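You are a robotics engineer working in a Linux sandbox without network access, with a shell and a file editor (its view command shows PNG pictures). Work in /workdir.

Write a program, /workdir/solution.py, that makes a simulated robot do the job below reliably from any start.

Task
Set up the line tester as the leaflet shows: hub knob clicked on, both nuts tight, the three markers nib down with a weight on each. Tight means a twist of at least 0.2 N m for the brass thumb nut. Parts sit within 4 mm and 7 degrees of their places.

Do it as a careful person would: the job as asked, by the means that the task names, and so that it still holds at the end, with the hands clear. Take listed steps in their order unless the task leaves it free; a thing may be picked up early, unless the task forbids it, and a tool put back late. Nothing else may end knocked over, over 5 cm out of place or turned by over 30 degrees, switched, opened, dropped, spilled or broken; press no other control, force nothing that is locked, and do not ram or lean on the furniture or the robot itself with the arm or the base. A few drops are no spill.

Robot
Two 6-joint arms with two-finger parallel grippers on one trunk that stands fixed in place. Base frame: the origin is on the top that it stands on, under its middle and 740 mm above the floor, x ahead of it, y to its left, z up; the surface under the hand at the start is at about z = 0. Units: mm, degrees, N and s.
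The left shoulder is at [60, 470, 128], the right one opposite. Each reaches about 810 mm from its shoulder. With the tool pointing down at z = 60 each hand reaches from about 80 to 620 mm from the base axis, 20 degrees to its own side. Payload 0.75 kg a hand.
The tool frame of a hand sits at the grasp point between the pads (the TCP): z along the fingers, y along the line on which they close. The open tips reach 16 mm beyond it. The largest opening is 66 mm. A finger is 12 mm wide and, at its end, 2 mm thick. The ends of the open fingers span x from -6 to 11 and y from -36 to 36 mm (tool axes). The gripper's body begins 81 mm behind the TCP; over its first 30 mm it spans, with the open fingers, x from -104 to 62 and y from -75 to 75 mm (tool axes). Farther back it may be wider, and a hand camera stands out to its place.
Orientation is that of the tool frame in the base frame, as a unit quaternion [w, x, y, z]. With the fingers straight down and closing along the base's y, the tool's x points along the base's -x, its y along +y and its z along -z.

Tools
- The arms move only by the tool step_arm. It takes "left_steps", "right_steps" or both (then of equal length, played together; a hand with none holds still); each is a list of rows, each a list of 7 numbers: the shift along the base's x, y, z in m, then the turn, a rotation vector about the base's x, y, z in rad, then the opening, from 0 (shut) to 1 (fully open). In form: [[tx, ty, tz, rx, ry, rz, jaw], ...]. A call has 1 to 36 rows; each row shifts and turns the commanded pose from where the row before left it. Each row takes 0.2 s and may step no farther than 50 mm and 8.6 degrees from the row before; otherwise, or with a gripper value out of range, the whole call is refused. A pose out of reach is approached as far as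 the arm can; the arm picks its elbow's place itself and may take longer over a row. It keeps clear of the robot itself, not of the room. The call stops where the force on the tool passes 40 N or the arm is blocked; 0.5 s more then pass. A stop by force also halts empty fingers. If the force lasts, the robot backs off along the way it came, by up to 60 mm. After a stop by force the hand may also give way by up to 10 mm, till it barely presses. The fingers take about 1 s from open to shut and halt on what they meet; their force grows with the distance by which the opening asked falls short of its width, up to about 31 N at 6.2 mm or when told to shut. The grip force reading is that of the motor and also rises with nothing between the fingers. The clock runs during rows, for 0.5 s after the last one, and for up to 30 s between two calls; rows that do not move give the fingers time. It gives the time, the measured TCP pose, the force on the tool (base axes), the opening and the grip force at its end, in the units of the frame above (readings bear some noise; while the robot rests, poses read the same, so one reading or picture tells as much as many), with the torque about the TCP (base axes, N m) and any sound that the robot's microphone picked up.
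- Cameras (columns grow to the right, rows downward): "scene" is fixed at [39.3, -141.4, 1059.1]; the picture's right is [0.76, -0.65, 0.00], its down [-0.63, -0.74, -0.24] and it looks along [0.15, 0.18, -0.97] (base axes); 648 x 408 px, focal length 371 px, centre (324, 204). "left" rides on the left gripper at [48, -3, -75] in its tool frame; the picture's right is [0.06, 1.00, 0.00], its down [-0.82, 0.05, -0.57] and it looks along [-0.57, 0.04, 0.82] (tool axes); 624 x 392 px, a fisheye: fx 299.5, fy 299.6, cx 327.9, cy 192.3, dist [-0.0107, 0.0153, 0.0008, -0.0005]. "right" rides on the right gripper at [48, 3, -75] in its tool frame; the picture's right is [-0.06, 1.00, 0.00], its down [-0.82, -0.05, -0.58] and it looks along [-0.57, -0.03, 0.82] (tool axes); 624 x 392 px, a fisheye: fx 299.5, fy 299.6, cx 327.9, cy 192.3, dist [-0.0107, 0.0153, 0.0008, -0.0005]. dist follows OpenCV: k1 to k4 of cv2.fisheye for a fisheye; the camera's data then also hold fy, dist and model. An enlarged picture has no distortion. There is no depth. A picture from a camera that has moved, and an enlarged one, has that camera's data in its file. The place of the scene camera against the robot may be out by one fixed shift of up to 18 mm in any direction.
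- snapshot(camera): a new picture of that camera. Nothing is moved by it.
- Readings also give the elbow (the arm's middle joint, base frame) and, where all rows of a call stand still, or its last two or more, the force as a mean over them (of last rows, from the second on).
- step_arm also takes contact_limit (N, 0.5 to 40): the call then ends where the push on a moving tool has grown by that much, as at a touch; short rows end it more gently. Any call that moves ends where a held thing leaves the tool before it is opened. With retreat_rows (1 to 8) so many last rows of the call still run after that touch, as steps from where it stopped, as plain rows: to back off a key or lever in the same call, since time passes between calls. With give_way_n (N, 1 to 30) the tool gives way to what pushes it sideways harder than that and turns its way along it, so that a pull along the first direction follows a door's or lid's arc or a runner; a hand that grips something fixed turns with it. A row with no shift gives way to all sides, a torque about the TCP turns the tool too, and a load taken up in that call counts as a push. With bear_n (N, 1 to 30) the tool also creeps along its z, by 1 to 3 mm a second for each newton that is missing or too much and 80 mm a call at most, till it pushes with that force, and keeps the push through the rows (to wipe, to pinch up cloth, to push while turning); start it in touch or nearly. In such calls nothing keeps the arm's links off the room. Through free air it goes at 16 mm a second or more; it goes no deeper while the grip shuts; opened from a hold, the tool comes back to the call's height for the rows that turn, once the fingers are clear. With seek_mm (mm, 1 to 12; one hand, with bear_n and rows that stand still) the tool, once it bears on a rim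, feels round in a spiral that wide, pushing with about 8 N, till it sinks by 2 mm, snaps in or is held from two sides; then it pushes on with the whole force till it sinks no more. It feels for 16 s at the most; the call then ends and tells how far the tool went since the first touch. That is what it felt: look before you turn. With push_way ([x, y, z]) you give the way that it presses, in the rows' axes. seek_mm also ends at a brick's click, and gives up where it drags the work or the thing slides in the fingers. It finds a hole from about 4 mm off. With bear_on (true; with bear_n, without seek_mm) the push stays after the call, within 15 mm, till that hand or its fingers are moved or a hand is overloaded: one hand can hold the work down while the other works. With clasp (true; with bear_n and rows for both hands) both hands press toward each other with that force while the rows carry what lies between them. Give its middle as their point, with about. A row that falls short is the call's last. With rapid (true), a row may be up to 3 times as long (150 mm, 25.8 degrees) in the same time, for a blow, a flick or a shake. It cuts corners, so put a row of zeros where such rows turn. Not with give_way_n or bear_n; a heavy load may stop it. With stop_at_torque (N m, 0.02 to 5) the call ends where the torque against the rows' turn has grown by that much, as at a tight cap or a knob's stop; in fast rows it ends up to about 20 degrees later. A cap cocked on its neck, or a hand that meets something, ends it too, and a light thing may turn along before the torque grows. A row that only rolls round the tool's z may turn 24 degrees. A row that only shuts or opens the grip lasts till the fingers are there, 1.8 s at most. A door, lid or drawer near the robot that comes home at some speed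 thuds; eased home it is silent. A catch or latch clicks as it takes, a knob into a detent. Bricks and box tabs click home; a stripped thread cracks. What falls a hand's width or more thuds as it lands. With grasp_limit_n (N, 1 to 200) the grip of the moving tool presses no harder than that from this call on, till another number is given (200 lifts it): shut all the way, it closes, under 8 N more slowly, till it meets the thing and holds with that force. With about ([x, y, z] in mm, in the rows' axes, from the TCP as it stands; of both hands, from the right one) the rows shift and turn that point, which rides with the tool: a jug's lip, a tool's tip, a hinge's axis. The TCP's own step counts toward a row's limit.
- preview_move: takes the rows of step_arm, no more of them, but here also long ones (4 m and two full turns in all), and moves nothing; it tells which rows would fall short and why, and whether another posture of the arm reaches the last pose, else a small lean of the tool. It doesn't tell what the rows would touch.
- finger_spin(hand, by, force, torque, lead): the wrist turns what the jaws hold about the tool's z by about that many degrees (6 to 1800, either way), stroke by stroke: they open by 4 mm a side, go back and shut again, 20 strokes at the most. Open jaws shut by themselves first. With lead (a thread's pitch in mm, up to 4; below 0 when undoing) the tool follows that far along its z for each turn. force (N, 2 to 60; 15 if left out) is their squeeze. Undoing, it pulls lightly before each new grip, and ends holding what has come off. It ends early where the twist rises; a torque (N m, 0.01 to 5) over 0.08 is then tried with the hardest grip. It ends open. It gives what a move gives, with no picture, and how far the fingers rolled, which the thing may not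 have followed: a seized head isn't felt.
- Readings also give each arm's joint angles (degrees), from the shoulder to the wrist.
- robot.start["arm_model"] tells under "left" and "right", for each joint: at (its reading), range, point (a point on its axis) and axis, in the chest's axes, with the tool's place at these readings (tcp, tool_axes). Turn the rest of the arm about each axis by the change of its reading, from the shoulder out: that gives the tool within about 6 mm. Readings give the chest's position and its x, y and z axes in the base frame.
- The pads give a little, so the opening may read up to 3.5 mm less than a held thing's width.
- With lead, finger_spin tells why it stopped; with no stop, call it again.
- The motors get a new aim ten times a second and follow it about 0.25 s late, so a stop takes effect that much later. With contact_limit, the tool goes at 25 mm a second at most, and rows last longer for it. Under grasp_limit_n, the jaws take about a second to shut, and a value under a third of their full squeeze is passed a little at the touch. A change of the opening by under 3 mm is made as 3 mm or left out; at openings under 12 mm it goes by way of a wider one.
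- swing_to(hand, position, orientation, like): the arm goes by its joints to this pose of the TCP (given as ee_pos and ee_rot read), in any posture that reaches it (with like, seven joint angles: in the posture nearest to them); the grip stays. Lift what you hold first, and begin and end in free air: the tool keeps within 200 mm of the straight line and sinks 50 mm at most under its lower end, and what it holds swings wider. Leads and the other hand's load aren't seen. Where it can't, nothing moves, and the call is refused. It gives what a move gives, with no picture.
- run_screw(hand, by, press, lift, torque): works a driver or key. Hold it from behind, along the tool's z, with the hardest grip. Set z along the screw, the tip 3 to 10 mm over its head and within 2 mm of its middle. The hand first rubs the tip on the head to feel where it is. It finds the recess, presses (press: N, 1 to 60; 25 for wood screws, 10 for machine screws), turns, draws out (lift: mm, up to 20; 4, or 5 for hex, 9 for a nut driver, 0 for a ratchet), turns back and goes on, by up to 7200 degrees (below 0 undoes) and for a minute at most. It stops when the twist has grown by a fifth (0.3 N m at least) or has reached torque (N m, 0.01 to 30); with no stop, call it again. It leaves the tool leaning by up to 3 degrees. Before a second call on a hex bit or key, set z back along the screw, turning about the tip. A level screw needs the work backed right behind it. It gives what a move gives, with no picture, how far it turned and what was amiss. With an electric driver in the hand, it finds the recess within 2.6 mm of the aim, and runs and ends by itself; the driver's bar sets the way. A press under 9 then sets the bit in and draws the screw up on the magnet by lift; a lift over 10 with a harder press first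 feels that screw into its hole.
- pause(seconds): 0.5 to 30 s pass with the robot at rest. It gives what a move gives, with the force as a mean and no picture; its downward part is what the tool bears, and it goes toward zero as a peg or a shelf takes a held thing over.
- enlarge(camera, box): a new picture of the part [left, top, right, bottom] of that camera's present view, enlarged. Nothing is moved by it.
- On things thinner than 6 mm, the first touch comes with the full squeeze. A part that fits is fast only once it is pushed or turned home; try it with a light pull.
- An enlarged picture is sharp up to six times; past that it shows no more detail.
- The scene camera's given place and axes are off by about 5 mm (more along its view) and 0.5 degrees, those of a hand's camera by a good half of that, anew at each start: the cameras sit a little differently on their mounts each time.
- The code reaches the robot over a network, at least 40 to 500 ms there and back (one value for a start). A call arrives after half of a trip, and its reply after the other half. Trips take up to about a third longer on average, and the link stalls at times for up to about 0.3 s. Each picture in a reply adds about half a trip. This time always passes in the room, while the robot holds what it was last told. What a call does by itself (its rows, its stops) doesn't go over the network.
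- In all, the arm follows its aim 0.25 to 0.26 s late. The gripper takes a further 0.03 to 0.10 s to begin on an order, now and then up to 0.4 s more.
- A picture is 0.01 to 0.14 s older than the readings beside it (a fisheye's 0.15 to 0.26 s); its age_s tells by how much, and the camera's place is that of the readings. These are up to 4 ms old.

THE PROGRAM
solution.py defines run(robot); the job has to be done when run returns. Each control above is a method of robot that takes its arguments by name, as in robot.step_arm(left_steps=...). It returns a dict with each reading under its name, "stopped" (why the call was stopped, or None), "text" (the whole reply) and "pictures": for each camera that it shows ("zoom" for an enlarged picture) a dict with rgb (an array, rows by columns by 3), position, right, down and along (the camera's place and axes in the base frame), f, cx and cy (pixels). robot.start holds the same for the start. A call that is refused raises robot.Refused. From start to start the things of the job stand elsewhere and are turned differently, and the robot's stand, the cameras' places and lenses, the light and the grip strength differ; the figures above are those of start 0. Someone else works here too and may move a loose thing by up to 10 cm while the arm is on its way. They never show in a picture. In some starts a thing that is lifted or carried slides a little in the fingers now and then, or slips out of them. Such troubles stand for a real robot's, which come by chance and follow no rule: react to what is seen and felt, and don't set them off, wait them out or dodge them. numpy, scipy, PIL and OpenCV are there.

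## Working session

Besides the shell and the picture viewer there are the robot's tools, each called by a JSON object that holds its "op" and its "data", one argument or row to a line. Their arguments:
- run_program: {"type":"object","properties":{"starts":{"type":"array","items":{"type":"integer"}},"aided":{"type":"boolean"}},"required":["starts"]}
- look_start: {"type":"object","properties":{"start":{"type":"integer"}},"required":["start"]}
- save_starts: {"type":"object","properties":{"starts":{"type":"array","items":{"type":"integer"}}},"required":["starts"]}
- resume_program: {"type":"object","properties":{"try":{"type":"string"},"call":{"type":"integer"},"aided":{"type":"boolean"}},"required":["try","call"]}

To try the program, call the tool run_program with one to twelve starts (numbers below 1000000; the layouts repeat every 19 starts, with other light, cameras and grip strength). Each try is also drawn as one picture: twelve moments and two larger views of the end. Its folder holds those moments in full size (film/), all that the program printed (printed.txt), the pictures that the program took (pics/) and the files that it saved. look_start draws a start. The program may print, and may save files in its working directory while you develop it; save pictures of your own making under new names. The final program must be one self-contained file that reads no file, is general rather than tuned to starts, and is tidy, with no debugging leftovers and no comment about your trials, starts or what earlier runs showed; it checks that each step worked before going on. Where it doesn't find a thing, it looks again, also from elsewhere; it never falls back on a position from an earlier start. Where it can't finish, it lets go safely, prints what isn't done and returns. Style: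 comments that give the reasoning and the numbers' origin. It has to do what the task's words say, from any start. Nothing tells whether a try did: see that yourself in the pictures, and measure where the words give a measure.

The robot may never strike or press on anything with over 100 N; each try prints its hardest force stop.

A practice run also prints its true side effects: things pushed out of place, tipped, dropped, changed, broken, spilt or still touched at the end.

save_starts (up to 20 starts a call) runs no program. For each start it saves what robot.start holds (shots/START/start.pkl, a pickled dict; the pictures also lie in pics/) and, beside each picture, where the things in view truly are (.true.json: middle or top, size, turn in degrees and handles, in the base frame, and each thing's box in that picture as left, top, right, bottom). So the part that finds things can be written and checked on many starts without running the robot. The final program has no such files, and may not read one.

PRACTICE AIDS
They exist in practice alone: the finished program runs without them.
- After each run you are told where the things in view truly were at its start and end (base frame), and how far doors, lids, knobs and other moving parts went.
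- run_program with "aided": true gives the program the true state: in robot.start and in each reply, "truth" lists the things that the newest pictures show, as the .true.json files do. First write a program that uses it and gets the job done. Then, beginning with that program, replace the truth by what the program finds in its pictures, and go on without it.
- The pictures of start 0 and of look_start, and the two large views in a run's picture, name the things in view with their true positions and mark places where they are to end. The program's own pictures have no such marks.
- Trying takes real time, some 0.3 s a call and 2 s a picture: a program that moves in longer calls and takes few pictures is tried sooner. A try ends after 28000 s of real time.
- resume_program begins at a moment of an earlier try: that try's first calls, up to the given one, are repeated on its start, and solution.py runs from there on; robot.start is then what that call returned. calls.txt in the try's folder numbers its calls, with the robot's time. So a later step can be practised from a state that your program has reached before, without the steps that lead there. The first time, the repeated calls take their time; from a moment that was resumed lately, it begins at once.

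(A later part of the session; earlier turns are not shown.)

```bash
cd /workdir && cat src/70_job.py
```

```text
# ---------------------------------------------------------------------------
# Handling: taking a part, and putting it on. Each is measured in the hand's own camera just before
# the last few cm, so that the arm's errors cancel.
# ---------------------------------------------------------------------------

STROKE = 165 * DEG  # the last joint stops at 175 degrees either way
# Readings of twist, in N m: the 0.2 asked for plus the wrist's friction, and that with a third to spare.
TIGHT, AMPLE = 0.235, 0.3
PLAY = 2.2  # mm by which the bush's play lets a weight lean off when its marker's nib is right in the middle


class Fitter:
    def __init__(self, bench):
        self.bench, self.planner = bench, Planner(bench)

    def go_to(self, hand, tool, like=Hand.REST):
        self.bench.rest(self.bench.other(hand))
        self.bench.travel(hand, hand.joints_for(tool, like))

    def best_hand(self, part, choice):
        """The hand that has the easiest way to one of these holds on a part that is in place, and its tool's pose."""
        _, tool, hand = min(((*self.planner.station(hand, part, part.T, hold, 35, 2), hand) for hand in self.bench.hands
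                             for hold in choice if suits(hand, part.kind, hold)), key=lambda entry: entry[0])
        if tool is None:
            raise Trouble(f'no way to the {part.name}')
        return hand, tool

    def settle(self, hand, tool, within, point=PAD, tries=6, run_up=12):
        """Brings the tool down to a pose until a point of it is within so many mm, sideways."""
        for k in range(tries):
            hand.approach(tool, run_up)
            miss = apply(hand.T, point) - apply(tool, point)
            if length(miss[:2]) < within * (1 + k / 8) and abs(miss[2]) < 2:
                break

    def measure(self, hand, part, mm=3, up=np.inf):
        """Fits a resting part in a fresh close-up. Where it is, 70 % of its edges show, or 45 % if it is polished.

        One picture tells the distance only by the part's size, so its height may be held to within up mm.
        """
        believed, level = part.T, part.centre[2]
        view = hand.look(part.centre, 55 + part.size)
        fit = refit(part, view, self.bench.things(part), leeway(part, mm))
        sight, change = part.centre - view.eye, part.centre[2] - level
        found = fit.share >= (0.3 if part.kind is WEIGHT else 0.4)
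        part.T = pose(sight / sight[2] * (np.clip(change, -up, up) - change)) @ part.T if found else believed
        return found

    def check_grip(self, hand, part=None):
        """The pads give, so the opening reads up to 3.5 mm less than the part's width."""
        part = part or hand.part
        if not max(span(part, hand.hold) - 8, 0.5) < hand.width < span(part, hand.hold) + 3:
            raise Trouble(f'the {part.name} is not squarely in the fingers')

    def measure_hold(self, hand):
        """Fits the part between the fingers: it can slide along the pads and swivel between them."""
        self.check_grip(hand)
        part = hand.part
        view = hand.look(apply(hand.T @ hand.hold, part.middle), 45 + part.size)
        x, y, z = hand.T[:3, :3].T
        pad = apply(hand.T, PAD)
        moves = freedom([3 * x, 0.5 * y, 3 * z], np.array([0.5 * x, 5 * y, 0.5 * z]) * DEG)
        moves[:, :3] += np.cross(moves[:, 3:], part.centre - pad)
        believed, best = part.T, 0.4
        for swivel in (0, 15, -15, 30, -30, 45, -45, 60, -60):
            part.T = twist(np.r_[0, 0, 0, swivel * DEG * y], pad) @ believed
            share = refit(part, view, self.bench.things(part), moves).share - 0.1 * bool(swivel)
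            if share > best:
                best, hand.hold = share, inv(hand.T) @ part.T
            if best > 0.6:
                break
        part.T = hand.T @ hand.hold

    def over(self, part, tool):
        """How far the tool must rise for the fingertips to be level with the part's top."""
        return apply(part.T, part.corners)[:, 2].max() - apply(tool, PAD)[2] + 9

    def grip(self, hand, part, tool):
        grip, over = inv(part.T) @ tool, self.over(part, tool)
        hand.jaw = min(OPEN, span(part, inv(grip)) + SPARE)
        self.go_to(hand, shift(z=over + 20) @ tool)
        if not self.measure(hand, part, up=3 if self.bench.locate(hand) else 7):
            raise Trouble(f'the {part.name} is not where it was')
        tool = part.T @ grip
        self.settle(hand, shift(z=over + 3) @ tool, 1.2)
        hand.glide(tool)
        miss = hand.T[:3, 3] - tool[:3, 3]
        if length(miss) > 7:
            raise Trouble(f'something is in the way beside the {part.name}')
        if length(miss[:2]) > 1.4 or abs(miss[2]) > 2:
            self.settle(hand, tool, 1.4, tries=3)
        hand.set_jaw(0)
        hand.hold = inv(hand.T) @ part.T
        self.check_grip(hand, part)
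        hand.part, hand.source, hand.taken_at = part, part.T, tool
        # The pads centre the part, and square its axis (the bridge's length) to themselves.
        middle, axis = apply(hand.hold, part.middle), hand.hold[:3, 1 if part.kind is BRIDGE else 2]
        square = axis * (Y if abs(axis[1]) > 0.7 else X + Z)
        hand.hold = twist(np.r_[-middle * Y, rotvec(align(axis, square))], middle) @ hand.hold

    def pick(self, hand, part, tool):
        self.grip(hand, part, tool)
        hand.glide(shift(z=self.bench.rise(part)) @ hand.taken_at, still=3)
        if (hand.aim - hand.T)[2, 3] > 15:  # friction and the heaviest part leave it 11 mm behind
            hand.glide(hand.taken_at)
            hand.part = None
            raise Trouble(f'the {part.name} is held fast')
        self.measure_hold(hand)

    def lower(self, hand, tool, depth, point):
        """Lowers the last depth mm to a pose. Where the part stands on a rim, it is led round in small circles.

        The arm is soft, 0.45 N a mm, so a command 3 to 20 mm too deep is a light push. A weight
        gets no circles: through its marker they would turn the turntable under the other two.
        """
        radii = () if hand.part.kind is WEIGHT else (1, 1.9, 2.8)
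        for level in [level for level in (depth - 8, depth - 26) if level > 0] + [-3]:
            hand.glide(shift(z=level) @ tool, 6)
            for radius in (*radii, None):
                if (apply(hand.T, point) - apply(tool, point))[2] < max(level, -0.5) + 4:
                    break
                if radius is None:
                    return False
                turns = np.arange(1, 12) * np.pi / 4
                hand.follow([hand.joints_for(shift(radius * np.cos(a), radius * np.sin(a), level) @ tool)
                             for a in turns] + [hand.joints_for(shift(z=level) @ tool)])
        return True

    def hover(self, hand, tool, mouth, rise):
        """A pose above tool, drawn aside no farther than it takes for the camera to see the mouth past the part."""
        rim, above = mouth + circle(10, 0, 16)[0], shift(z=rise) @ tool
        options = []
        for aside in range(-40, 41, 8) if hand.part.size < 40 else [0]:
            T = pose(aside * unit(tool[:3, 0] * [1, 1, 0])) @ above
            q, eye = hand.calibration.joints_for(T), apply(T, hand.mount[:3, 3])
            if not aside or hand.kinematics.room(q) > 2 and self.bench.clearance(hand, q) > 10:
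                hidden = hand.part.at(T @ hand.hold).hides(rim, eye) | hand.body().at(T).hides(rim, eye)
                options.append((hidden.mean() + abs(aside) / 100, T))
        return min(options, key=lambda option: option[0])[1]

    def tool_for(self, hand, part, place, hold, rise):
        for slack in (1, 3, 6):
            tool = self.planner.station(hand, part, place, hold, rise, slack)[1]
            if tool is not None:
                return tool
        raise Trouble(f'the {part.name} sits too far askew in the fingers')

    def displacement(self, hand, host, mouth):
        """How far a host seems to be off its place, at its mouth and at its middle; these differ where it leans."""
        if not host:
            return np.zeros((2, 3))
        before, points = host.T, np.array([mouth, np.r_[mouth[:2], host.centre[2]]])
        self.measure(hand, host, 1.5)
        motion, host.T = host.T @ inv(before), before
        return apply(motion, points) - points

    def put(self, hand, place, depth=0, host=None):
        """Lowers the held part to a place, of which the last depth mm are on or in the host."""
        part, mouth = hand.part, apply(place, depth * Z)
        for _ in range(4):
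            planned = self.tool_for(hand, part, place, hand.hold, depth + 15)
            aim = planned @ hand.hold
            self.go_to(hand, self.hover(hand, planned, mouth, depth + 20))
            self.bench.locate(hand)
            self.measure_hold(hand)
            tool, foot = aim @ inv(hand.hold), hand.hold[:3, 3]
            if angle(tool[:3, 2], planned[:3, 2]) > 5 * DEG:
                continue  # the part has swivelled; 5 degrees swing the palm by its 7 mm of room
            entry, end = (pose(step) @ tool for step in self.displacement(hand, host, mouth))
            hand.approach(shift(z=depth + 10) @ entry)
            if not depth:
                return hand.glide(shift(z=-3) @ end, 6)
            self.settle(hand, shift(z=depth + 4) @ entry, 0.6, foot)
            if self.lower(hand, end, depth, foot):
                return
            hand.glide(shift(z=depth + 20) @ end)
        raise Trouble(f'the {part.name} does not go down onto its place')

    def let_go(self, hand, fall=0):
        """Opens, rises clear, and looks where the part has come to rest."""
        part, hand.part = hand.part, None
        part.T = hand.T @ hand.hold
        hand.set_jaw(span(part, hand.hold) + SPARE)
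        hand.glide(shift(z=self.over(part, hand.T) + 20) @ hand.aim, still=3)
        part.T = shift(z=-fall) @ part.T
        if not self.measure(hand, part):
            raise Trouble(f'the {part.name} is not where it was put')
        self.bench.ground(part, 8)

    def straighten(self, hand, lean):
        """Leads a marker by its weight, lifted just off it, to the other side, which drags the nib to the middle."""
        weight, hand.part = hand.part, None  # it stays on its marker, whatever happens
        foot, way = hand.hold[:3, 3], -unit(lean)
        goal = hand.source[:3, 3] + (length(lean) + PLAY) * way
        tool = pose(goal + 4 * Z, align(hand.source[:3, 2], Z) @ hand.source[:3, :3]) @ inv(hand.hold)
        hand.glide(shift(z=4) @ hand.aim)
        short = 1.5  # it is crept up on, since going too far drags the nib too far
        tool = pose(-short * way) @ tool
        for _ in range(8):
            hand.glide(tool, 2, 2)
            short = (goal - apply(hand.T, foot)) @ way
            if short < 0.4:
                break
            tool = pose(min(0.7 * short, 1) * way) @ tool
        hand.part = weight

    def press_home(self, knob):
        """Presses on the knob's top with the shut fingers; gripped by its sides, it slides in them first."""
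        hold = pose(TIP, ry(np.pi)) @ shift(z=-knob.height)
        for force in (27, 30, 30):
            if any(hand.snaps for hand in self.bench.hands):
                return
            hand, tool = self.best_hand(knob, [hold])
            self.go_to(hand, shift(z=25) @ tool)
            hand.set_jaw(0)
            self.settle(hand, shift(z=5) @ tool, 2, TIP)
            hand.glide(shift(z=-2) @ tool, 3)
            hand.play([np.zeros(6)] * 25, bear_n=force, push_way=[0, 0, -1])
            hand.lose_track()
            hand.get_in_step()
            hand.glide(shift(z=25) @ tool)
            hand.set_jaw(knob.width + SPARE)
            if not self.measure(hand, knob):
                raise Trouble('the hub knob is not on the hub')
        if not any(hand.snaps for hand in self.bench.hands):
            print('The hub knob was not heard to click, but it has borne 30 N; a push fit takes 25 N at the most.')

    def grip_anew(self, hand, nut, off):
        """Lets go of a nut, turns the wrist back, and takes the nut again so far off the wrist's axis."""
        hand.set_jaw(NUT.width + SPARE)
        hand.get_in_step()
        hand.roll(-STROKE - hand.wanted[5], still=2)
        self.measure(hand, nut, 1.5, up=1)
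        plumb = align(hand.aim[:3, 2], -Z) @ hand.aim[:3, :3]
        tool = pose(nut.T[:3, 3], plumb) @ shift(-off, 0, -PAD[2] - NUT.grips[0])
        miss = (hand.T - tool)[:3, 3]
        if length(miss[:2]) > 1.2 or abs(miss[2]) > 2:
            self.settle(hand, tool, 1.2)
        hand.slacken()
        hand.set_jaw(0)
        self.check_grip(hand, nut)

    def wring(self, hand):
        """Turns on by single degrees till the twist is ample or the pads have done their best. Returns its peak.

        The nut has twelve flats, and slipping pads bear most as they ride up from one: once in 30
        degrees, plus the 15 that the nut gives. A reading scatters by 0.02 N m, so five are averaged.
        """
        twists, most = collections.deque(maxlen=5), 0
        for _ in range(45):
            hand.roll(DEG)
            twists.append(hand.twist)
            most = max(most, sum(twists) / 5)
            if most > AMPLE:
                break
        return most

    def tighten(self, hand, seat, height):
        """Runs the held nut down that height in strokes of the wrist, slowly at the end, and twists it tight."""
        nut, hand.part, enough = hand.part, None, AMPLE  # from here on it hangs on its post, whatever happens
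        nut.T = seat
        for _ in range(20):
            before = hand.q[5]
            runs = hand.roll(STROKE - before, 15 if height > 1.3 * PITCH else 5, stop_at_torque=0.17)
            height -= (hand.q[5] - before) / (2 * np.pi) * PITCH
            nut.T = shift(*nut.T[:2, 3], seat[2, 3] + max(height, 0))
            if not runs:
                self.grip_anew(hand, nut, PAD[0])
                if (most := self.wring(hand)) > enough:
                    break
                enough = max(enough - 0.02, TIGHT)
            self.grip_anew(hand, nut, 0)
        else:
            raise Trouble('the nut does not get tight')
        hand.part, hand.hold = nut, inv(hand.T) @ nut.T
        print(f'A nut is tight: the wrist read {most:.2f} N m.')

    def pick_card(self, hand, card, hold, tool):
        """Pinches the rim from above at a slant, and lets the card tip into line with the pads as it rises."""
        back = backward(tool)
        hand.jaw = CARD_TAKE
        self.go_to(hand, pose(26 * back + 25 * Z) @ tool, hand.LEVEL)
        self.bench.locate(hand)
        grip = inv(card.T) @ tool
        if not self.measure(hand, card):
            raise Trouble('the card is not where it was')
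        tool = card.T @ grip
        self.settle(hand, pose(22 * back) @ tool, 2)
        hand.glide(tool, 5)
        hand.set_jaw(0)
        hand.part, hand.hold, hand.source, hand.taken_at = card, hold, card.T, tool
        pad, pivot = apply(tool, PAD), card.centre - STAND_RADIUS * back
        tip = rotvec(align(card.T[:3, 2], (tool @ hold)[:3, 2]))
        arc = [pose(pivot - pad + rot(share * tip) @ (pad - pivot)) @ tool for share in eased(10)]
        hand.follow([hand.joints_for(T) for T in arc], 0)
        hand.glide(shift(z=25) @ arc[-1])
        self.check_grip(hand)

    def watch_card(self, hand, watcher):
        """The holding hand's camera sees the card edge on, so the other hand looks for it."""
        self.check_grip(hand)
        card = hand.part
        card.T = hand.T @ hand.hold
        view = watcher.look(card.centre, 115)
        view.screens.append(hand.body())
        if refit(card, view, self.bench.things(card), any_way(4, 1.5)).share < 0.4:
            raise Trouble('the card does not show where the fingers should have it')
        hand.hold = inv(hand.T) @ card.T

    def thread_card(self, hand, watcher, aim):
        """Lowers the tilted card till its far rim lies on the turntable, and draws its hole against the hub."""
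        for _ in range(5):
            self.watch_card(hand, watcher)
            self.settle(hand, shift(z=10) @ aim @ inv(hand.hold), 0.6, hand.hold[:3, 3])
            self.watch_card(hand, watcher)
            tool = aim @ inv(hand.hold)
            hand.glide(shift(z=-1) @ tool, 4, 2)
            self.watch_card(hand, watcher)
            miss = (hand.part.T - aim)[:3, 3]
            if length(miss[:2]) < 1.5 and miss[2] < 2.5:  # the hole's play and the hub's bevel make 2 mm
                return hand.glide(pose(1.2 * backward(tool) - 2 * Z) @ tool, 1, 2)
        raise Trouble('the card does not go over the hub')

    def card_has_sunk(self, watcher, card, back):
        """Whether the near rim has followed the lower finger down, or the card hangs on the hub's top."""
        held, fits = card.T, []
        far_rim = (held[:3, 3] - 78 * back) * [1, 1, 0] + 37 * Z
        for tip in (0, 4, 7.5, 11):
            card.T = twist(np.r_[0, 0, 0, tip * DEG * np.cross(Z, back)], far_rim) @ held
            view = fits[0][2] if fits else watcher.look(card.centre, 115)
            view.screens = [watcher.body(), self.bench.other(watcher).body()]
            fits.append((refit(card, view, self.bench.things(card), any_way(2, 1.5)).share, card.T, view))
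        card.T = max(fits, key=lambda fit: fit[0])[1]
        return card.T[2, 3] < min(held[2, 3] - 4, 53)

    def put_card(self, hand, seat):
        """Threads the card over the hub, lets the near rim down by opening, and draws the finger out from under it."""
        bench, card, watcher = self.bench, hand.part, self.bench.other(hand)
        tool = self.planner.card_place(hand, seat, hand.hold, [card], 2)[1]
        if tool is None:
            raise Trouble('no room for the hand beside the turntable')
        aim = tool @ hand.hold
        self.go_to(hand, shift(z=25) @ tool, hand.LEVEL)
        card.T = hand.T @ hand.hold
        post = bench.vantage(watcher, aim[:3, 3], 260, (85, 78, 71, 64, 57, 50))
        if post is None:
            raise Trouble('no place from which to watch the card')
        watcher.jaw = OPEN
        bench.travel(watcher, post)
        bench.locate(watcher)
        for _ in range(4):
            self.thread_card(hand, watcher, aim)
            for opening in (14, CARD_LEAVE):
                hand.set_jaw(opening)
            if self.card_has_sunk(watcher, card, backward(tool)):
                break
            hand.set_jaw(0)
        else:
            raise Trouble('the card hangs on the hub')
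        hand.part, card.T = None, seat
        hand.glide(pose(26 * backward(tool)) @ hand.aim, 4, 3)
        if not self.measure(watcher, card):
            raise Trouble('the card does not lie on the turntable')

    def set_aside(self, hand):
        """Sets the held part down where that is easiest: where it came from, or on a free spot."""
        part = hand.part
        if hand.T[2, 3] < 220:  # it may still be on a post
            hand.glide(shift(z=self.bench.rise(part.at(hand.T @ hand.hold))) @ hand.aim)
        places = [hand.source] + self.planner.free_places(part, part.kind not in FLAT)
        costs = [self.planner.station(hand, part, T, hand.hold, 35)[0] + 3 * (T is not hand.source) for T in places]
        place = places[np.argmin(costs)]
        rise = self.bench.rise(part.at(place))
        self.put(hand, place, rise - 20 if rise > 40 else 0)
        self.let_go(hand)

    def take_back(self, hand):
        """Undoes the pick without measuring; the arm is soft enough for a part that has slid."""
        like = hand.LEVEL if hand.part.kind is CARD else hand.REST
        self.go_to(hand, shift(z=self.bench.rise(hand.part.at(hand.source)) + 25) @ hand.taken_at, like)
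        hand.glide(hand.taken_at, 5)

    def free(self, hand):
        """Empties a hand without dropping anything, and takes it out of the way."""
        for way in (self.set_aside, self.take_back):
            if hand.part and (way == self.take_back if hand.part.kind is CARD else hand.width > 2):
                with contextlib.suppress(Trouble):
                    way(hand)
        hand.part = None
        if not hand.jaw:
            hand.set_jaw(hand.width + SPARE)
        for step in [26 * backward(hand.T)] * int(abs(hand.T[2, 1]) > 0.5) + [40 * Z] * int(hand.T[2, 3] < 220):
            with contextlib.suppress(Trouble):
                hand.glide(pose(step) @ hand.aim)
        self.bench.rest(hand)
```

```bash
cd /workdir && cat src/50_bench.py
```

```text
# ---------------------------------------------------------------------------
# The bench: what stands where, and the ways of the hands over it.
# ---------------------------------------------------------------------------

ODD_POSTURES = 1.2  # mm by which close-ups disagree, since they are taken with the wrist far round
# Where parts are looked for, as the middle and half the size in the tester's frame: the board with
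# 100 mm round it, and all that the arms reach, back to the mast.
NEAR, FAR = ((-20, 0), (280, 480)), ((-75, 0), (335, 600))


class Trunk(Body):
    """A fixed part of the robot. By preview_move, a hand is kept 0 to 14 mm off it, as it happens to be turned."""

    def distance(self, points):
        beyond = super().distance(points) - 14
        return np.maximum(beyond, beyond / 4)  # so that a plan in need may try those 14 mm


class Bench:
    def __init__(self, robot):
        self.robot = robot
        self.hands = [Hand(robot, side) for side in ('right', 'left')]
        self.frame = None  # the tester's pose at the start
        self.scene = self.correction = None  # the fixed camera's view, and how far it is from its given place
        self.landmarks, self.holders, self.parts = [], [], []
        self.feared = []  # where missing parts may be; the hands keep clear of these too
        self.dots = collections.Counter()  # how often each hole's dot was seen in each colour
        self.chance = np.random.default_rng(0)  # so that a second search looks from other places
        # The top itself, the mast over the base frame's origin, and the arms' feet.
        self.furniture = [Body([Box((-300, -900, -200), (900, 900, 0))]), Trunk([Drum(50, 0, 30), Drum(20, 30, 700)])]
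        self.furniture += [Trunk([Drum(110, 0, 72), Drum(64, 72, 160)], pose(hand.kinematics.shoulder * [1, 1, 0]))
                           for hand in self.hands]

    @property
    def plate(self):
        return self.landmarks[1]

    def things(self, but=None):
        return [body for body in self.landmarks + self.holders + self.parts if body is not but]

    def other(self, hand):
        return self.hands[hand is self.hands[0]]

    def gaps(self, points, room, obstacles):
        """The least distance from the points to each obstacle that is within 30 mm or so."""
        gaps = [30.0]
        for body in obstacles:
            near = np.linalg.norm(points - body.centre, axis=1) < body.size + room + 30
            if near.any():
                gaps.append((body.distance(points[near]) - room[near]).min())
        return np.array(gaps)

    def clearance(self, hand, q):
        points, room = hand.skin(q, hand.width if hand.part else max(hand.jaw, hand.width))
        if hand.part:
            load = apply(hand.calibration.true_pose(q) @ hand.hold, surface(hand.part.kind))
            points, room = np.vstack([points, load]), np.r_[room, np.zeros(len(load))]
        other = self.other(hand)
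        obstacles = self.things(hand.part) + self.feared + self.furniture + [other.body(), *other.links()]
        return self.gaps(points, room, obstacles).min()

    def raised(self, hand, q, level):
        """The posture with the tool lifted to that level, and drawn in as far as reach demands."""
        T = hand.calibration.true_pose(q)
        if T[2, 3] < level:
            inward = unit((hand.kinematics.shoulder - T[:3, 3]) * [1, 1, 0])
            for pull in range(0, 200, 15):
                lifted = hand.calibration.joints_for(pose(pull * inward + (level - T[2, 3]) * Z) @ T, q, 1)
                if hand.kinematics.room(lifted) > 2:
                    return lifted
            return q - np.array([0, (level - T[2, 3]) / 400, 0, 0, 0, 0])
        return q

    def detours(self, hand, goal):
        """Lists of postures to go through: ever higher ones, then with the arm folded up, as past the mast."""
        folded = [np.r_[q[0], (hand.REST if q[4] > 0 else hand.LEVEL)[1:]] for q in (hand.wanted, goal)]
        ways = [(level, []) for level in (0, 110, 150, 190, 230, 270, 320, 370)]
        ways += itertools.product((0, 200, 300), (folded[:1], folded[1:], folded))
        for level, via in ways:
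            yield [self.raised(hand, hand.wanted, level), *via, self.raised(hand, goal, level)]

    def bent(self, hand, q):
        other = q + self.chance.normal(0, 6 * DEG, 6)
        return other if hand.kinematics.room(other) > 2 else q

    def route(self, hand, goal):
        """The lowest way to a posture that keeps 20 mm from everything (less near its ends), and its shortfall.

        A shortfall of 1 leaves 4 mm in the open, and uses up the palm's own 7 mm of room near the ends.
        Where all detours are tight, the best of them is bent at random till it is not.
        """
        ends = [(hand.calibration.true_pose(q)[:3, 3], self.clearance(hand, q)) for q in (hand.wanted, goal)]
        detours, least, best_via, best_way = self.detours(hand, goal), np.inf, [], None
        for k in range(120):
            via = next(detours, None) or [self.bent(hand, q) for q in best_via]
            stops = [hand.wanted, *via, goal]
            way = [q for a, b in zip(stops, stops[1:]) for q in hand.swing(a, b)] or [goal]
            short = 0
            for q in way:
                here = hand.calibration.true_pose(q)[:3, 3]
                wanted = min(20, *(gap - 2 + 0.1 * length(here - end) for end, gap in ends))
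                short = max(short, (wanted - self.clearance(hand, q)) / (8 + 0.4 * max(wanted, 0)))
                if short >= least:
                    break
            else:
                least, best_via, best_way = short, via, way
            if least <= 0.002 * k:
                break
        return best_way, least

    def travel(self, hand, goal):
        hand.get_in_step()
        if goal[4] * hand.wanted[4] < 0:  # rows cannot be trusted through a straight wrist
            this, that = (hand.REST, hand.LEVEL) if goal[4] < 0 else (hand.LEVEL, hand.REST)
            self.travel(hand, this)
            if not hand.swing_to(that):
                raise Trouble(f'the {hand.side} wrist does not bend over')
        way, short = self.route(hand, goal)
        if short > 1:
            raise NoWay(f'no free way for the {hand.side} arm')
        hand.trim = hand.trim / 2
        hand.follow(way, 3)

    def rest(self, hand):
        if length(hand.wanted - hand.REST) > 0.05:
            self.travel(hand, hand.REST)

    def register(self, view, doubt):
        """Moves a view to where the board and the base plate fit it. Returns the fit."""
        given, fits = view.T, []
        points, tangents = visible_edges(view, self.landmarks, self.holders + self.parts)
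        if len(points) < 25:
            return None
        about, moves = doubt
        miss = np.sqrt(sum(np.mean(np.sum((view.project(apply(twist(move, about), points))
                                           - view.project(points)) ** 2, axis=1)) for move in moves))
        starts = search_turn(view, points, tangents, min(10, 3 * miss / view.f / DEG)) if miss > 6 else []
        screens = view.screens
        for start in [np.eye(4), *starts]:
            motion = start
            for blur in (np.clip(2 * miss, 2.5, 7), 2):
                view.T, view.screens = inv(motion) @ given, [body.at(inv(motion) @ body.T) for body in screens]
                sight = (view, *visible_edges(view, self.landmarks, self.holders + self.parts, margin=1))
                fit = Fit([sight], 3 * moves, about, blur)
                motion = motion @ fit.motion
            surprise = length(np.linalg.solve(moves.T, difference(motion @ pose(about), pose(about)))) ** 2
            fits.append((fit, motion, surprise))
        # A shadow can pass for the board's edge, so a large correction needs many edges behind it.
        fit, motion, surprise = max(fits, key=lambda entry: entry[0].hits.sum() - entry[2] / 2)
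        if fit.share < 0.4 or fit.hits.sum() < 20 + surprise:
            fit, motion = None, np.eye(4)
        view.T, view.screens = inv(motion) @ given, [body.at(inv(motion) @ body.T) for body in screens]
        return fit

    def locate(self, hand):
        """Learns from the tester in a wide picture where the hand truly is. Returns whether it could."""
        view = hand.picture(AHEAD, 0.95)
        view.screens.append(self.other(hand).body())
        fit = self.register(view, (hand.T[:3, 3], hand.calibration.doubt(hand.q)))
        if fit:
            hand.calibration.learn(hand.q, view.T @ inv(hand.mount), (1 + 300 / fit.hits.sum()) * fit.spread)
        return fit is not None

    def find_tester(self, view):
        """Tries the board and the plate in every place within reach, facing the robot within 40 degrees."""
        edges = [line_ for body in (BOARD, PLATE) for line_ in body.shapes[0].edges(None, body.size / 16)]
        points, tangents = map(np.vstack, zip(*edges))
        maps = edge_maps(view, max(3, 11 * view.f / length(view.eye - 350 * X)))
        places = np.stack(np.meshgrid(np.arange(180, 560, 7), np.arange(-300, 300, 7), [0]), -1).reshape(-1, 1, 3)
        found = []
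        for yaw in np.arange(-40, 40.1, 1.25) * DEG:
            score = edge_scores(view, maps, *view.normals(places + points @ rz(yaw).T, tangents @ rz(yaw).T)).mean(1)
            found.append((score.max(), pose(places[score.argmax(), 0], rz(yaw))))
        fits = []
        for _, frame in sorted(found, key=lambda entry: -entry[0])[:5]:
            sight = (view, *visible_edges(view, [BOARD.at(frame), PLATE.at(frame)], spacing=4))
            fit = Fit([sight], freedom(np.eye(3) * 15, np.diag([0.7, 0.7, 2]) * DEG), frame[:3, 3], 3)
            moved = fit.motion @ frame
            fits.append((fit.share, pose(moved[:3, 3] * [1, 1, 0], rz(np.arctan2(moved[1, 0], moved[0, 0])))))
        share, frame = max(fits, key=lambda entry: entry[0])
        if share > 0.45:
            self.frame, self.landmarks = frame, [BOARD.at(frame), PLATE.at(frame)]
            self.holders = [body.at(frame) for body in HOLDERS + KEEP_OFF]
        return share > 0.45

    def overview(self):
        view = View(self.robot.snapshot(camera='scene')['pictures']['scene'])
        view.screens = self.arms()
        return view

    def look_for_tester(self):
        """With the arms at rest, then swung out of the picture, then swung in so that their cameras help."""
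        for outward in (0, 50, -50):
            for hand, side in zip(self.hands, (-1, 1)):
                self.travel(hand, hand.REST + [side * outward * DEG, 0, 0, 0, 0, 0])
            views = [self.overview()] + [hand.picture(AHEAD, 0.95) for hand in self.hands if outward < 0]
            if any(map(self.find_tester, views)):
                return
        raise Trouble('the tester is not to be seen')

    def vantage(self, hand, point, distance, slopes, swerve=0):
        """A posture from which the camera sees a point clear of the fingers, at the first slope that allows it."""
        toward = point - hand.kinematics.shoulder
        heading = rz(np.arctan2(toward[1], toward[0]) + swerve * DEG)
        for slope in slopes:
            eye = point - distance * (heading @ ry((90 + slope) * DEG))[:, 2]
            axes = heading @ ry((103 + slope) * DEG)
            q = hand.calibration.joints_for(pose(eye - axes @ hand.mount[:3, 3], axes), rounds=1)
            if eye[0] > 30 and hand.kinematics.room(q) > 5 and self.clearance(hand, q) > 20:
                return q
        return None

    def tour(self, hand, side, area):
        """Seven postures that between them show one half of an area best; the first is over the plate."""
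        (x, _), (deep, wide) = area
        rows, columns = range(x - deep + 20, x + deep, 25), range(0, side * wide, side * 25)
        points = apply(self.frame, list(itertools.product(rows, columns, [25])))
        spots = [(apply(self.frame, (-130, side * 110, 0)), 0)]
        spots += itertools.product(self.chance.choice(points, 30, replace=False), (-80, 0, 80))
        options = []
        for spot, swerve in spots:
            q = self.vantage(hand, spot, 335, (80, 68, 56), swerve)
            if q is not None:
                camera = hand.calibration.true_pose(q) @ hand.mount
                local = apply(inv(camera), points)
                seen = np.all(np.abs(local[:, :2] - AHEAD[:2] * local[:, 2:]) < (0.95, 0.29) * local[:, 2:], axis=1)
                for body in self.holders:
                    seen[seen] = ~body.hides(points[seen], camera[:3, 3], 8)
                options.append((q, seen))
        # Parts mostly lie on the board or next to it, unless they have been missed there.
        # Each further view of a place is worth a third.
        worth, stops = np.where(self.landmarks[0].distance(points) < 50, 1 if area is NEAR else 0.1, 0.4), []
        for k in range(min(7, len(options))):
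            q, seen = max(options, key=lambda option: worth @ option[1]) if k else options[0]
            worth = np.where(seen, worth / 3, worth)
            stops.append(q)
        for k in range(1, len(stops)):
            stops[k:] = sorted(stops[k:], key=lambda q: length((q - stops[k - 1]) * [2, 2, 2, 1, 1, 1]))
        return stops

    def arms(self):
        return [body for hand in self.hands for body in (hand.body(), *hand.links())]

    def from_above(self, point, radius):
        """The fixed camera's picture of so many mm round a point, or None if that is out of its view."""
        half = radius * self.scene.f / apply(inv(self.scene.T), point)[2] * self.scene.size / self.scene.size[1]
        box = np.clip(self.scene.project(point) + [-half, half], 0, self.scene.size)
        if np.any(box[1] - box[0] < 30):
            return None
        view = View(self.robot.enlarge(camera='scene', box=box.astype(int).ravel().tolist())['pictures']['zoom'])
        view.T, view.screens = self.correction @ view.T, self.arms()
        return view

    def scene_views(self, area):
        self.scene = self.overview()
        given = self.scene.T
        self.register(self.scene, (self.frame[:3, 3], any_way(8, 0.4)))
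        self.correction = self.scene.T @ inv(given)
        rows, last = ([-20], 330) if area is NEAR else ([-280, -20, 180], 550)
        spots = apply(self.frame, list(itertools.product(rows, range(-last, last + 1, 220), [0])))
        views = [view for spot in spots if (view := self.from_above(spot, 210))]
        fit = Fit([(view, *visible_edges(view, self.landmarks, self.holders + self.parts)) for view in views],
                  any_way(4, 0.3), self.frame[:3, 3], 2.5)
        self.correction = inv(fit.motion) @ self.correction
        for view in views:
            view.T = inv(fit.motion) @ view.T
        return views

    def follow_plate(self):
        """The base plate stands loose and slides at about 5 N, with all that is on it.

        With the arms at rest, the fixed camera sees the same edges by which it was itself located.
        """
        for hand in self.hands:
            self.rest(hand)
        view, plate = self.from_above(self.plate.centre, 180), self.plate
        sight = (view, *visible_edges(view, [plate], self.things(plate), 4, margin=4))
        fits = [Fit([sight], freedom([5 * X, 5 * Y], [3 * DEG * Z]), plate.centre, blur) for blur in (2, 6, 14)]
        fit = max(fits, key=lambda fit: fit.share)
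        moved = np.abs(apply(fit.motion @ plate.T - plate.T, plate.corners)).max()
        if fit.share > 0.5 and fit.count > 60 and moved > 0.8:
            for body in [plate, *(part for part in self.parts if part.mounted)]:
                body.T = fit.motion @ body.T
        return fit

    def hand_views(self, hand, postures):
        """From each posture, three pictures side by side."""
        views, hand.jaw = [], OPEN
        for q in postures:
            try:
                self.travel(hand, q)
            except NoWay:
                continue
            if hand.mount is hand.given_mount:
                hand.find_own_fingers()
            self.locate(hand)
            views += [(hand.picture(AHEAD + x * X, 0.37), hand.q) for x in (-0.66, 0, 0.66)]
        for view, q in views:  # by now the arm is better known than it was at the first pictures
            T = hand.calibration.true_pose(q, hand.calibration.lasting_state())
            view.T, view.screens = T @ hand.mount, [hand.body().at(T)]
        return [view for view, _ in views]

    def heights(self, points, bodies):
        """The top of the highest of these level bodies under each point."""
        top = np.zeros(len(points))
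        for body in bodies:
            for shape in body.solids:
                z = shape.hulls[0][:, 2].max()
                over = shape.distance(apply(inv(body.T), points) * [1, 1, 0] + (z - 0.1) * Z) < 0
                top[over] = np.maximum(top[over], body.T[2, 3] + z)
        return top

    def rise(self, part):
        """How far a part is lifted straight up, to come clear of a block or a post that holds it."""
        points = apply(part.T, surface(part.kind))
        fixed = [body for body in self.things(part) if body not in self.parts or body.mounted]
        return max(35, self.heights(points, fixed).max() - points[:, 2].min() + 20)

    def is_borne(self, part):
        """Whether a part rests on something, propped up if it leans, give or take half the board's thickness."""
        points = apply(part.T, surface(part.kind))
        solid = [self.furniture[0], self.landmarks[0], self.holders[-1]]  # the top, the board and the leaflet
        if part.kind not in MARKERS.values():
            solid.append(self.holders[0])  # only markers stand in the block
        if min(body.distance(points).min() for body in solid) < -4.4:
            return False
        gap = np.min([body.distance(points) for body in [self.furniture[0], *self.things(part)]], axis=0)
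        propped = np.ptp(points[gap < gap.min() + 3.5, 2]) > 5.5
        return gap.min() < 4.5 and (propped or not 0.12 < abs(part.T[2, 2]) < 0.99)

    def fit_resting(self, part, views, slack):
        fit = fit_part(part, views, self.things(part), leeway(part, 4), max(2.5, 5 * slack), slack)
        if 0.98 < abs(part.T[2, 2]) < 0.9999 and part.size < 40:  # small parts lean by 20 degrees or not at all
            upright = align(part.T[:3, 2], np.sign(part.T[2, 2]) * Z)
            part.T = twist(np.r_[0, 0, 0, rotvec(upright)], part.centre) @ part.T
            fit = fit_part(part, views, self.things(part), leeway(part, 2), 5 * slack, slack)
        self.ground(part)
        return fit

    def ground(self, part, within=4.5):
        """What a small part rests on tells its height better than pictures from above do."""
        gap = apply(part.T, part.corners)[:, 2].min() - self.heights(part.centre[None], self.landmarks)[0]
        if -7 < gap < within and part.size < 40 and not 0.12 < abs(part.T[2, 2]) < 0.99:
            part.T = shift(z=-gap) @ part.T

    def find_parts(self, views, kinds, area, seldom=False, suspect=None):
        """What may be a missing part of these kinds in an area, the likeliest first. A suspect is fitted as well."""
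        kinds = [kind for kind in kinds if self.missing(kind)]
        if not kinds:
            return []
        grid = np.stack(np.meshgrid(*(np.arange(m - h, m + h, CELL) for m, h in zip(*area)), indexing='ij'), -1)
        cells = apply(self.frame, np.insert(grid, 2, 0, axis=2).reshape(-1, 3))
        level = [part for part in self.parts if part.kind in FLAT]
        tops = cells + (self.heights(cells, self.landmarks + self.holders + level)[:, None] + 14) * Z
        shown = [view.shows(tops, self.things() + self.furniture[1:], border=12) for view in views]
        for view in views:
            view.explain(self.things())
        # Pictures from the same place tell the same, so a cell counts in the one it is most central in.
        off = [np.where(mask, np.abs(view.project(tops) / view.size - 0.5).max(1), 9)
               for view, mask in zip(views, shown)]
        for (a, view), (b, other) in itertools.permutations(enumerate(views), 2):
            if length(view.eye - other.eye) < 20:
                shown[a] &= off[a] <= off[b]
        free = np.all([body.distance(tops) > 12 for body in self.holders[len(HOLDERS):]]
                      + [Body.distance(body, tops) > 0 for body in self.furniture[1:]], axis=0)
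        shown = [(mask & free).reshape(grid.shape[:2]) for mask in shown]
        cells[:, 2] = self.heights(cells, self.landmarks + level)
        facing = np.arctan2(self.frame[1, 0], self.frame[0, 0])
        stances = [kind.at(resting(kind, tilt * DEG, facing + 2 * np.pi * k / count, lift * Z)) for kind in kinds
                   for tilt, lift, count in [*kind.stances, *(kind.seldom if seldom else ())] for k in range(count)]
        guesses = list(likely_parts(views, stances, cells.reshape(*grid.shape[:2], 3), shown, 3 if suspect else 9))
        found = []
        for guess, seen_in in guesses + [(suspect, views)] * bool(suspect):
            for part in look_alikes(guess):
                fit = self.fit_resting(part, seen_in, ODD_POSTURES if suspect else 0.4)
                part.evidence = fit.evidence / len(seen_in) ** 0.5
                if part.evidence > -8 and self.is_borne(part):
                    found.append(part)
        return sorted(found, key=lambda part: -part.evidence)

    def admit(self, part):
        """Adds a part to the known ones, if one of its kind is missing and its place is free."""
        points = apply(part.T, surface(part.kind))
        if self.missing(part.kind) and all(other.distance(points).min() > -3 for other in self.parts):
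            self.parts.append(part)
        return part in self.parts

    def missing(self, kind):
        return kind.count - sum(part.kind is kind for part in self.parts)

    def look_round(self, area):
        """Pictures of an area from all three cameras. The dots on the base plate are read from them, too."""
        views = []
        for hand, side in zip(self.hands, (-1, 1)):
            self.rest(self.other(hand))
            views += self.hand_views(hand, self.tour(hand, side, area))
        self.rest(self.hands[1])
        views += self.scene_views(area)
        for view, y in itertools.product(views, HOLES):
            dot = apply(self.plate.T, circle(2, PLATE_TOP + 0.5, 8, (DOT_X, y))[0])
            if view.shows(dot, self.things(), 1).all():
                self.dots[y, view.colour(dot)] += 1
        return views

    def survey(self):
        """Finds all loose parts anew. If one is missing, the search is widened."""
        views = self.look_round(NEAR)
        self.feared = [part.kind.at(part.T) for part in self.parts if not part.mounted]
        self.feared += [kind.at(self.frame @ pose(hole)) for hole in BLOCK_HOLES for kind in MARKERS.values()]
        self.parts = [part for part in self.parts if part.mounted]
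        self.identify(views, NEAR)
        views.clear()  # they take 300 MB
        if any(map(self.missing, FLAT + SMALL)):
            self.identify(self.look_round(FAR), FAR)

    def identify(self, views, area):
        """Large parts first: what is found no longer distracts from the rest, hence the repeats."""
        inspected = []

        def weigh(suspects):
            def is_new(part):
                return all(length(part.centre - spot) > 14 for spot in inspected)
            while admitted := [part for part in suspects if is_new(part) and self.admit(part)]:
                suspects = [part for part in suspects if part not in admitted and len(inspected) < 14]
                # Chance likenesses reach an evidence of about 10; which end is which shows only from near.
                for part in admitted:
                    if part.evidence < 14 or abs(part.T[2, 2]) < 0.99:
                        inspected.append(part.centre)
                        self.inspect(part)

        for kinds, seldom, least in ((FLAT, False, 2), (FLAT, True, 2), (SMALL, False, 6), (SMALL, False, 4)):
            weigh([part for part in self.find_parts(views, kinds, area, seldom) if part.evidence > least])
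        weigh(self.feared)
        weigh(self.find_parts(views, SMALL, area, True))
        self.feared = [part for part in self.feared if self.missing(part.kind) and part not in self.parts]

    def close_views(self, part):
        """Pictures of a part from three sides, as far apart as the nearer arm can manage."""
        hand = min(self.hands, key=lambda hand: length(hand.kinematics.shoulder - part.centre))
        self.rest(self.other(hand))
        views, ways, hand.jaw = [], [], OPEN
        postures = [self.vantage(hand, part.centre, 190 + part.size, slopes, swerve)
                    for slopes in ((52, 64), (78, 90)) for swerve in range(-105, 106, 35)]
        eyes = [(q, (hand.calibration.true_pose(q) @ hand.mount)[:3, 3]) for q in postures if q is not None]
        eyes = [(q, unit(eye - part.centre)) for q, eye in eyes if not any(
            body.hides(part.centre[None] + 12 * unit(eye - part.centre), eye, 3)[0] for body in self.things(part)[1:])]
        for _ in range(min(3, len(eyes))):
            q, way = max(eyes, key=lambda eye: min((angle(eye[1], way) for way in ways),
                                                   default=abs(eye[1] @ part.T[:3, 2])))
            ways.append(way)
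            with contextlib.suppress(NoWay):
                self.travel(hand, q)
                self.locate(hand)
                views.append(hand.look(part.centre, 60 + part.size))
        return views

    def confirm(self, part, guesses, references=()):
        """Whether a close look shows the part within a few mm of one of these poses. Corrects its pose.

        Parts next to it may be given as references; it is then measured against these, to about 0.5 mm.
        """
        views, fits = self.close_views(part), []
        for view in views:
            sight = (view, *visible_edges(view, references, [body for body in self.things() if body not in references]))
            view.T = inv(Fit([sight], any_way(1.5, 0.2), part.centre, 5).motion) @ view.T
            view.explain(self.things(part))
        for guess in map(part.at, guesses):
            fit = fit_part(guess, views, self.things(part), any_way(2, 2), 7, 0.4 if references else ODD_POSTURES)
            fits.append((fit, guess.T))
        fit, part.T = max(fits, key=lambda entry: entry[0].evidence)
        part.evidence = fit.evidence / 3 ** 0.5
        return part.evidence > 10

    def inspect(self, part):
        """Looks closely at a doubtful part, and puts in its place what is truly there, if anything."""
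        views = self.close_views(part)
        self.parts.remove(part)
        area = apply(inv(self.frame), part.centre), (36, 36)
        found = self.find_parts(views, FLAT if part.kind in FLAT else SMALL, area, True, part) if views else []
        found += [part] * bool(not views or part.evidence > 20)  # twice the best chance likeness
        any(self.admit(other) for other in found if other.evidence > 10)
```

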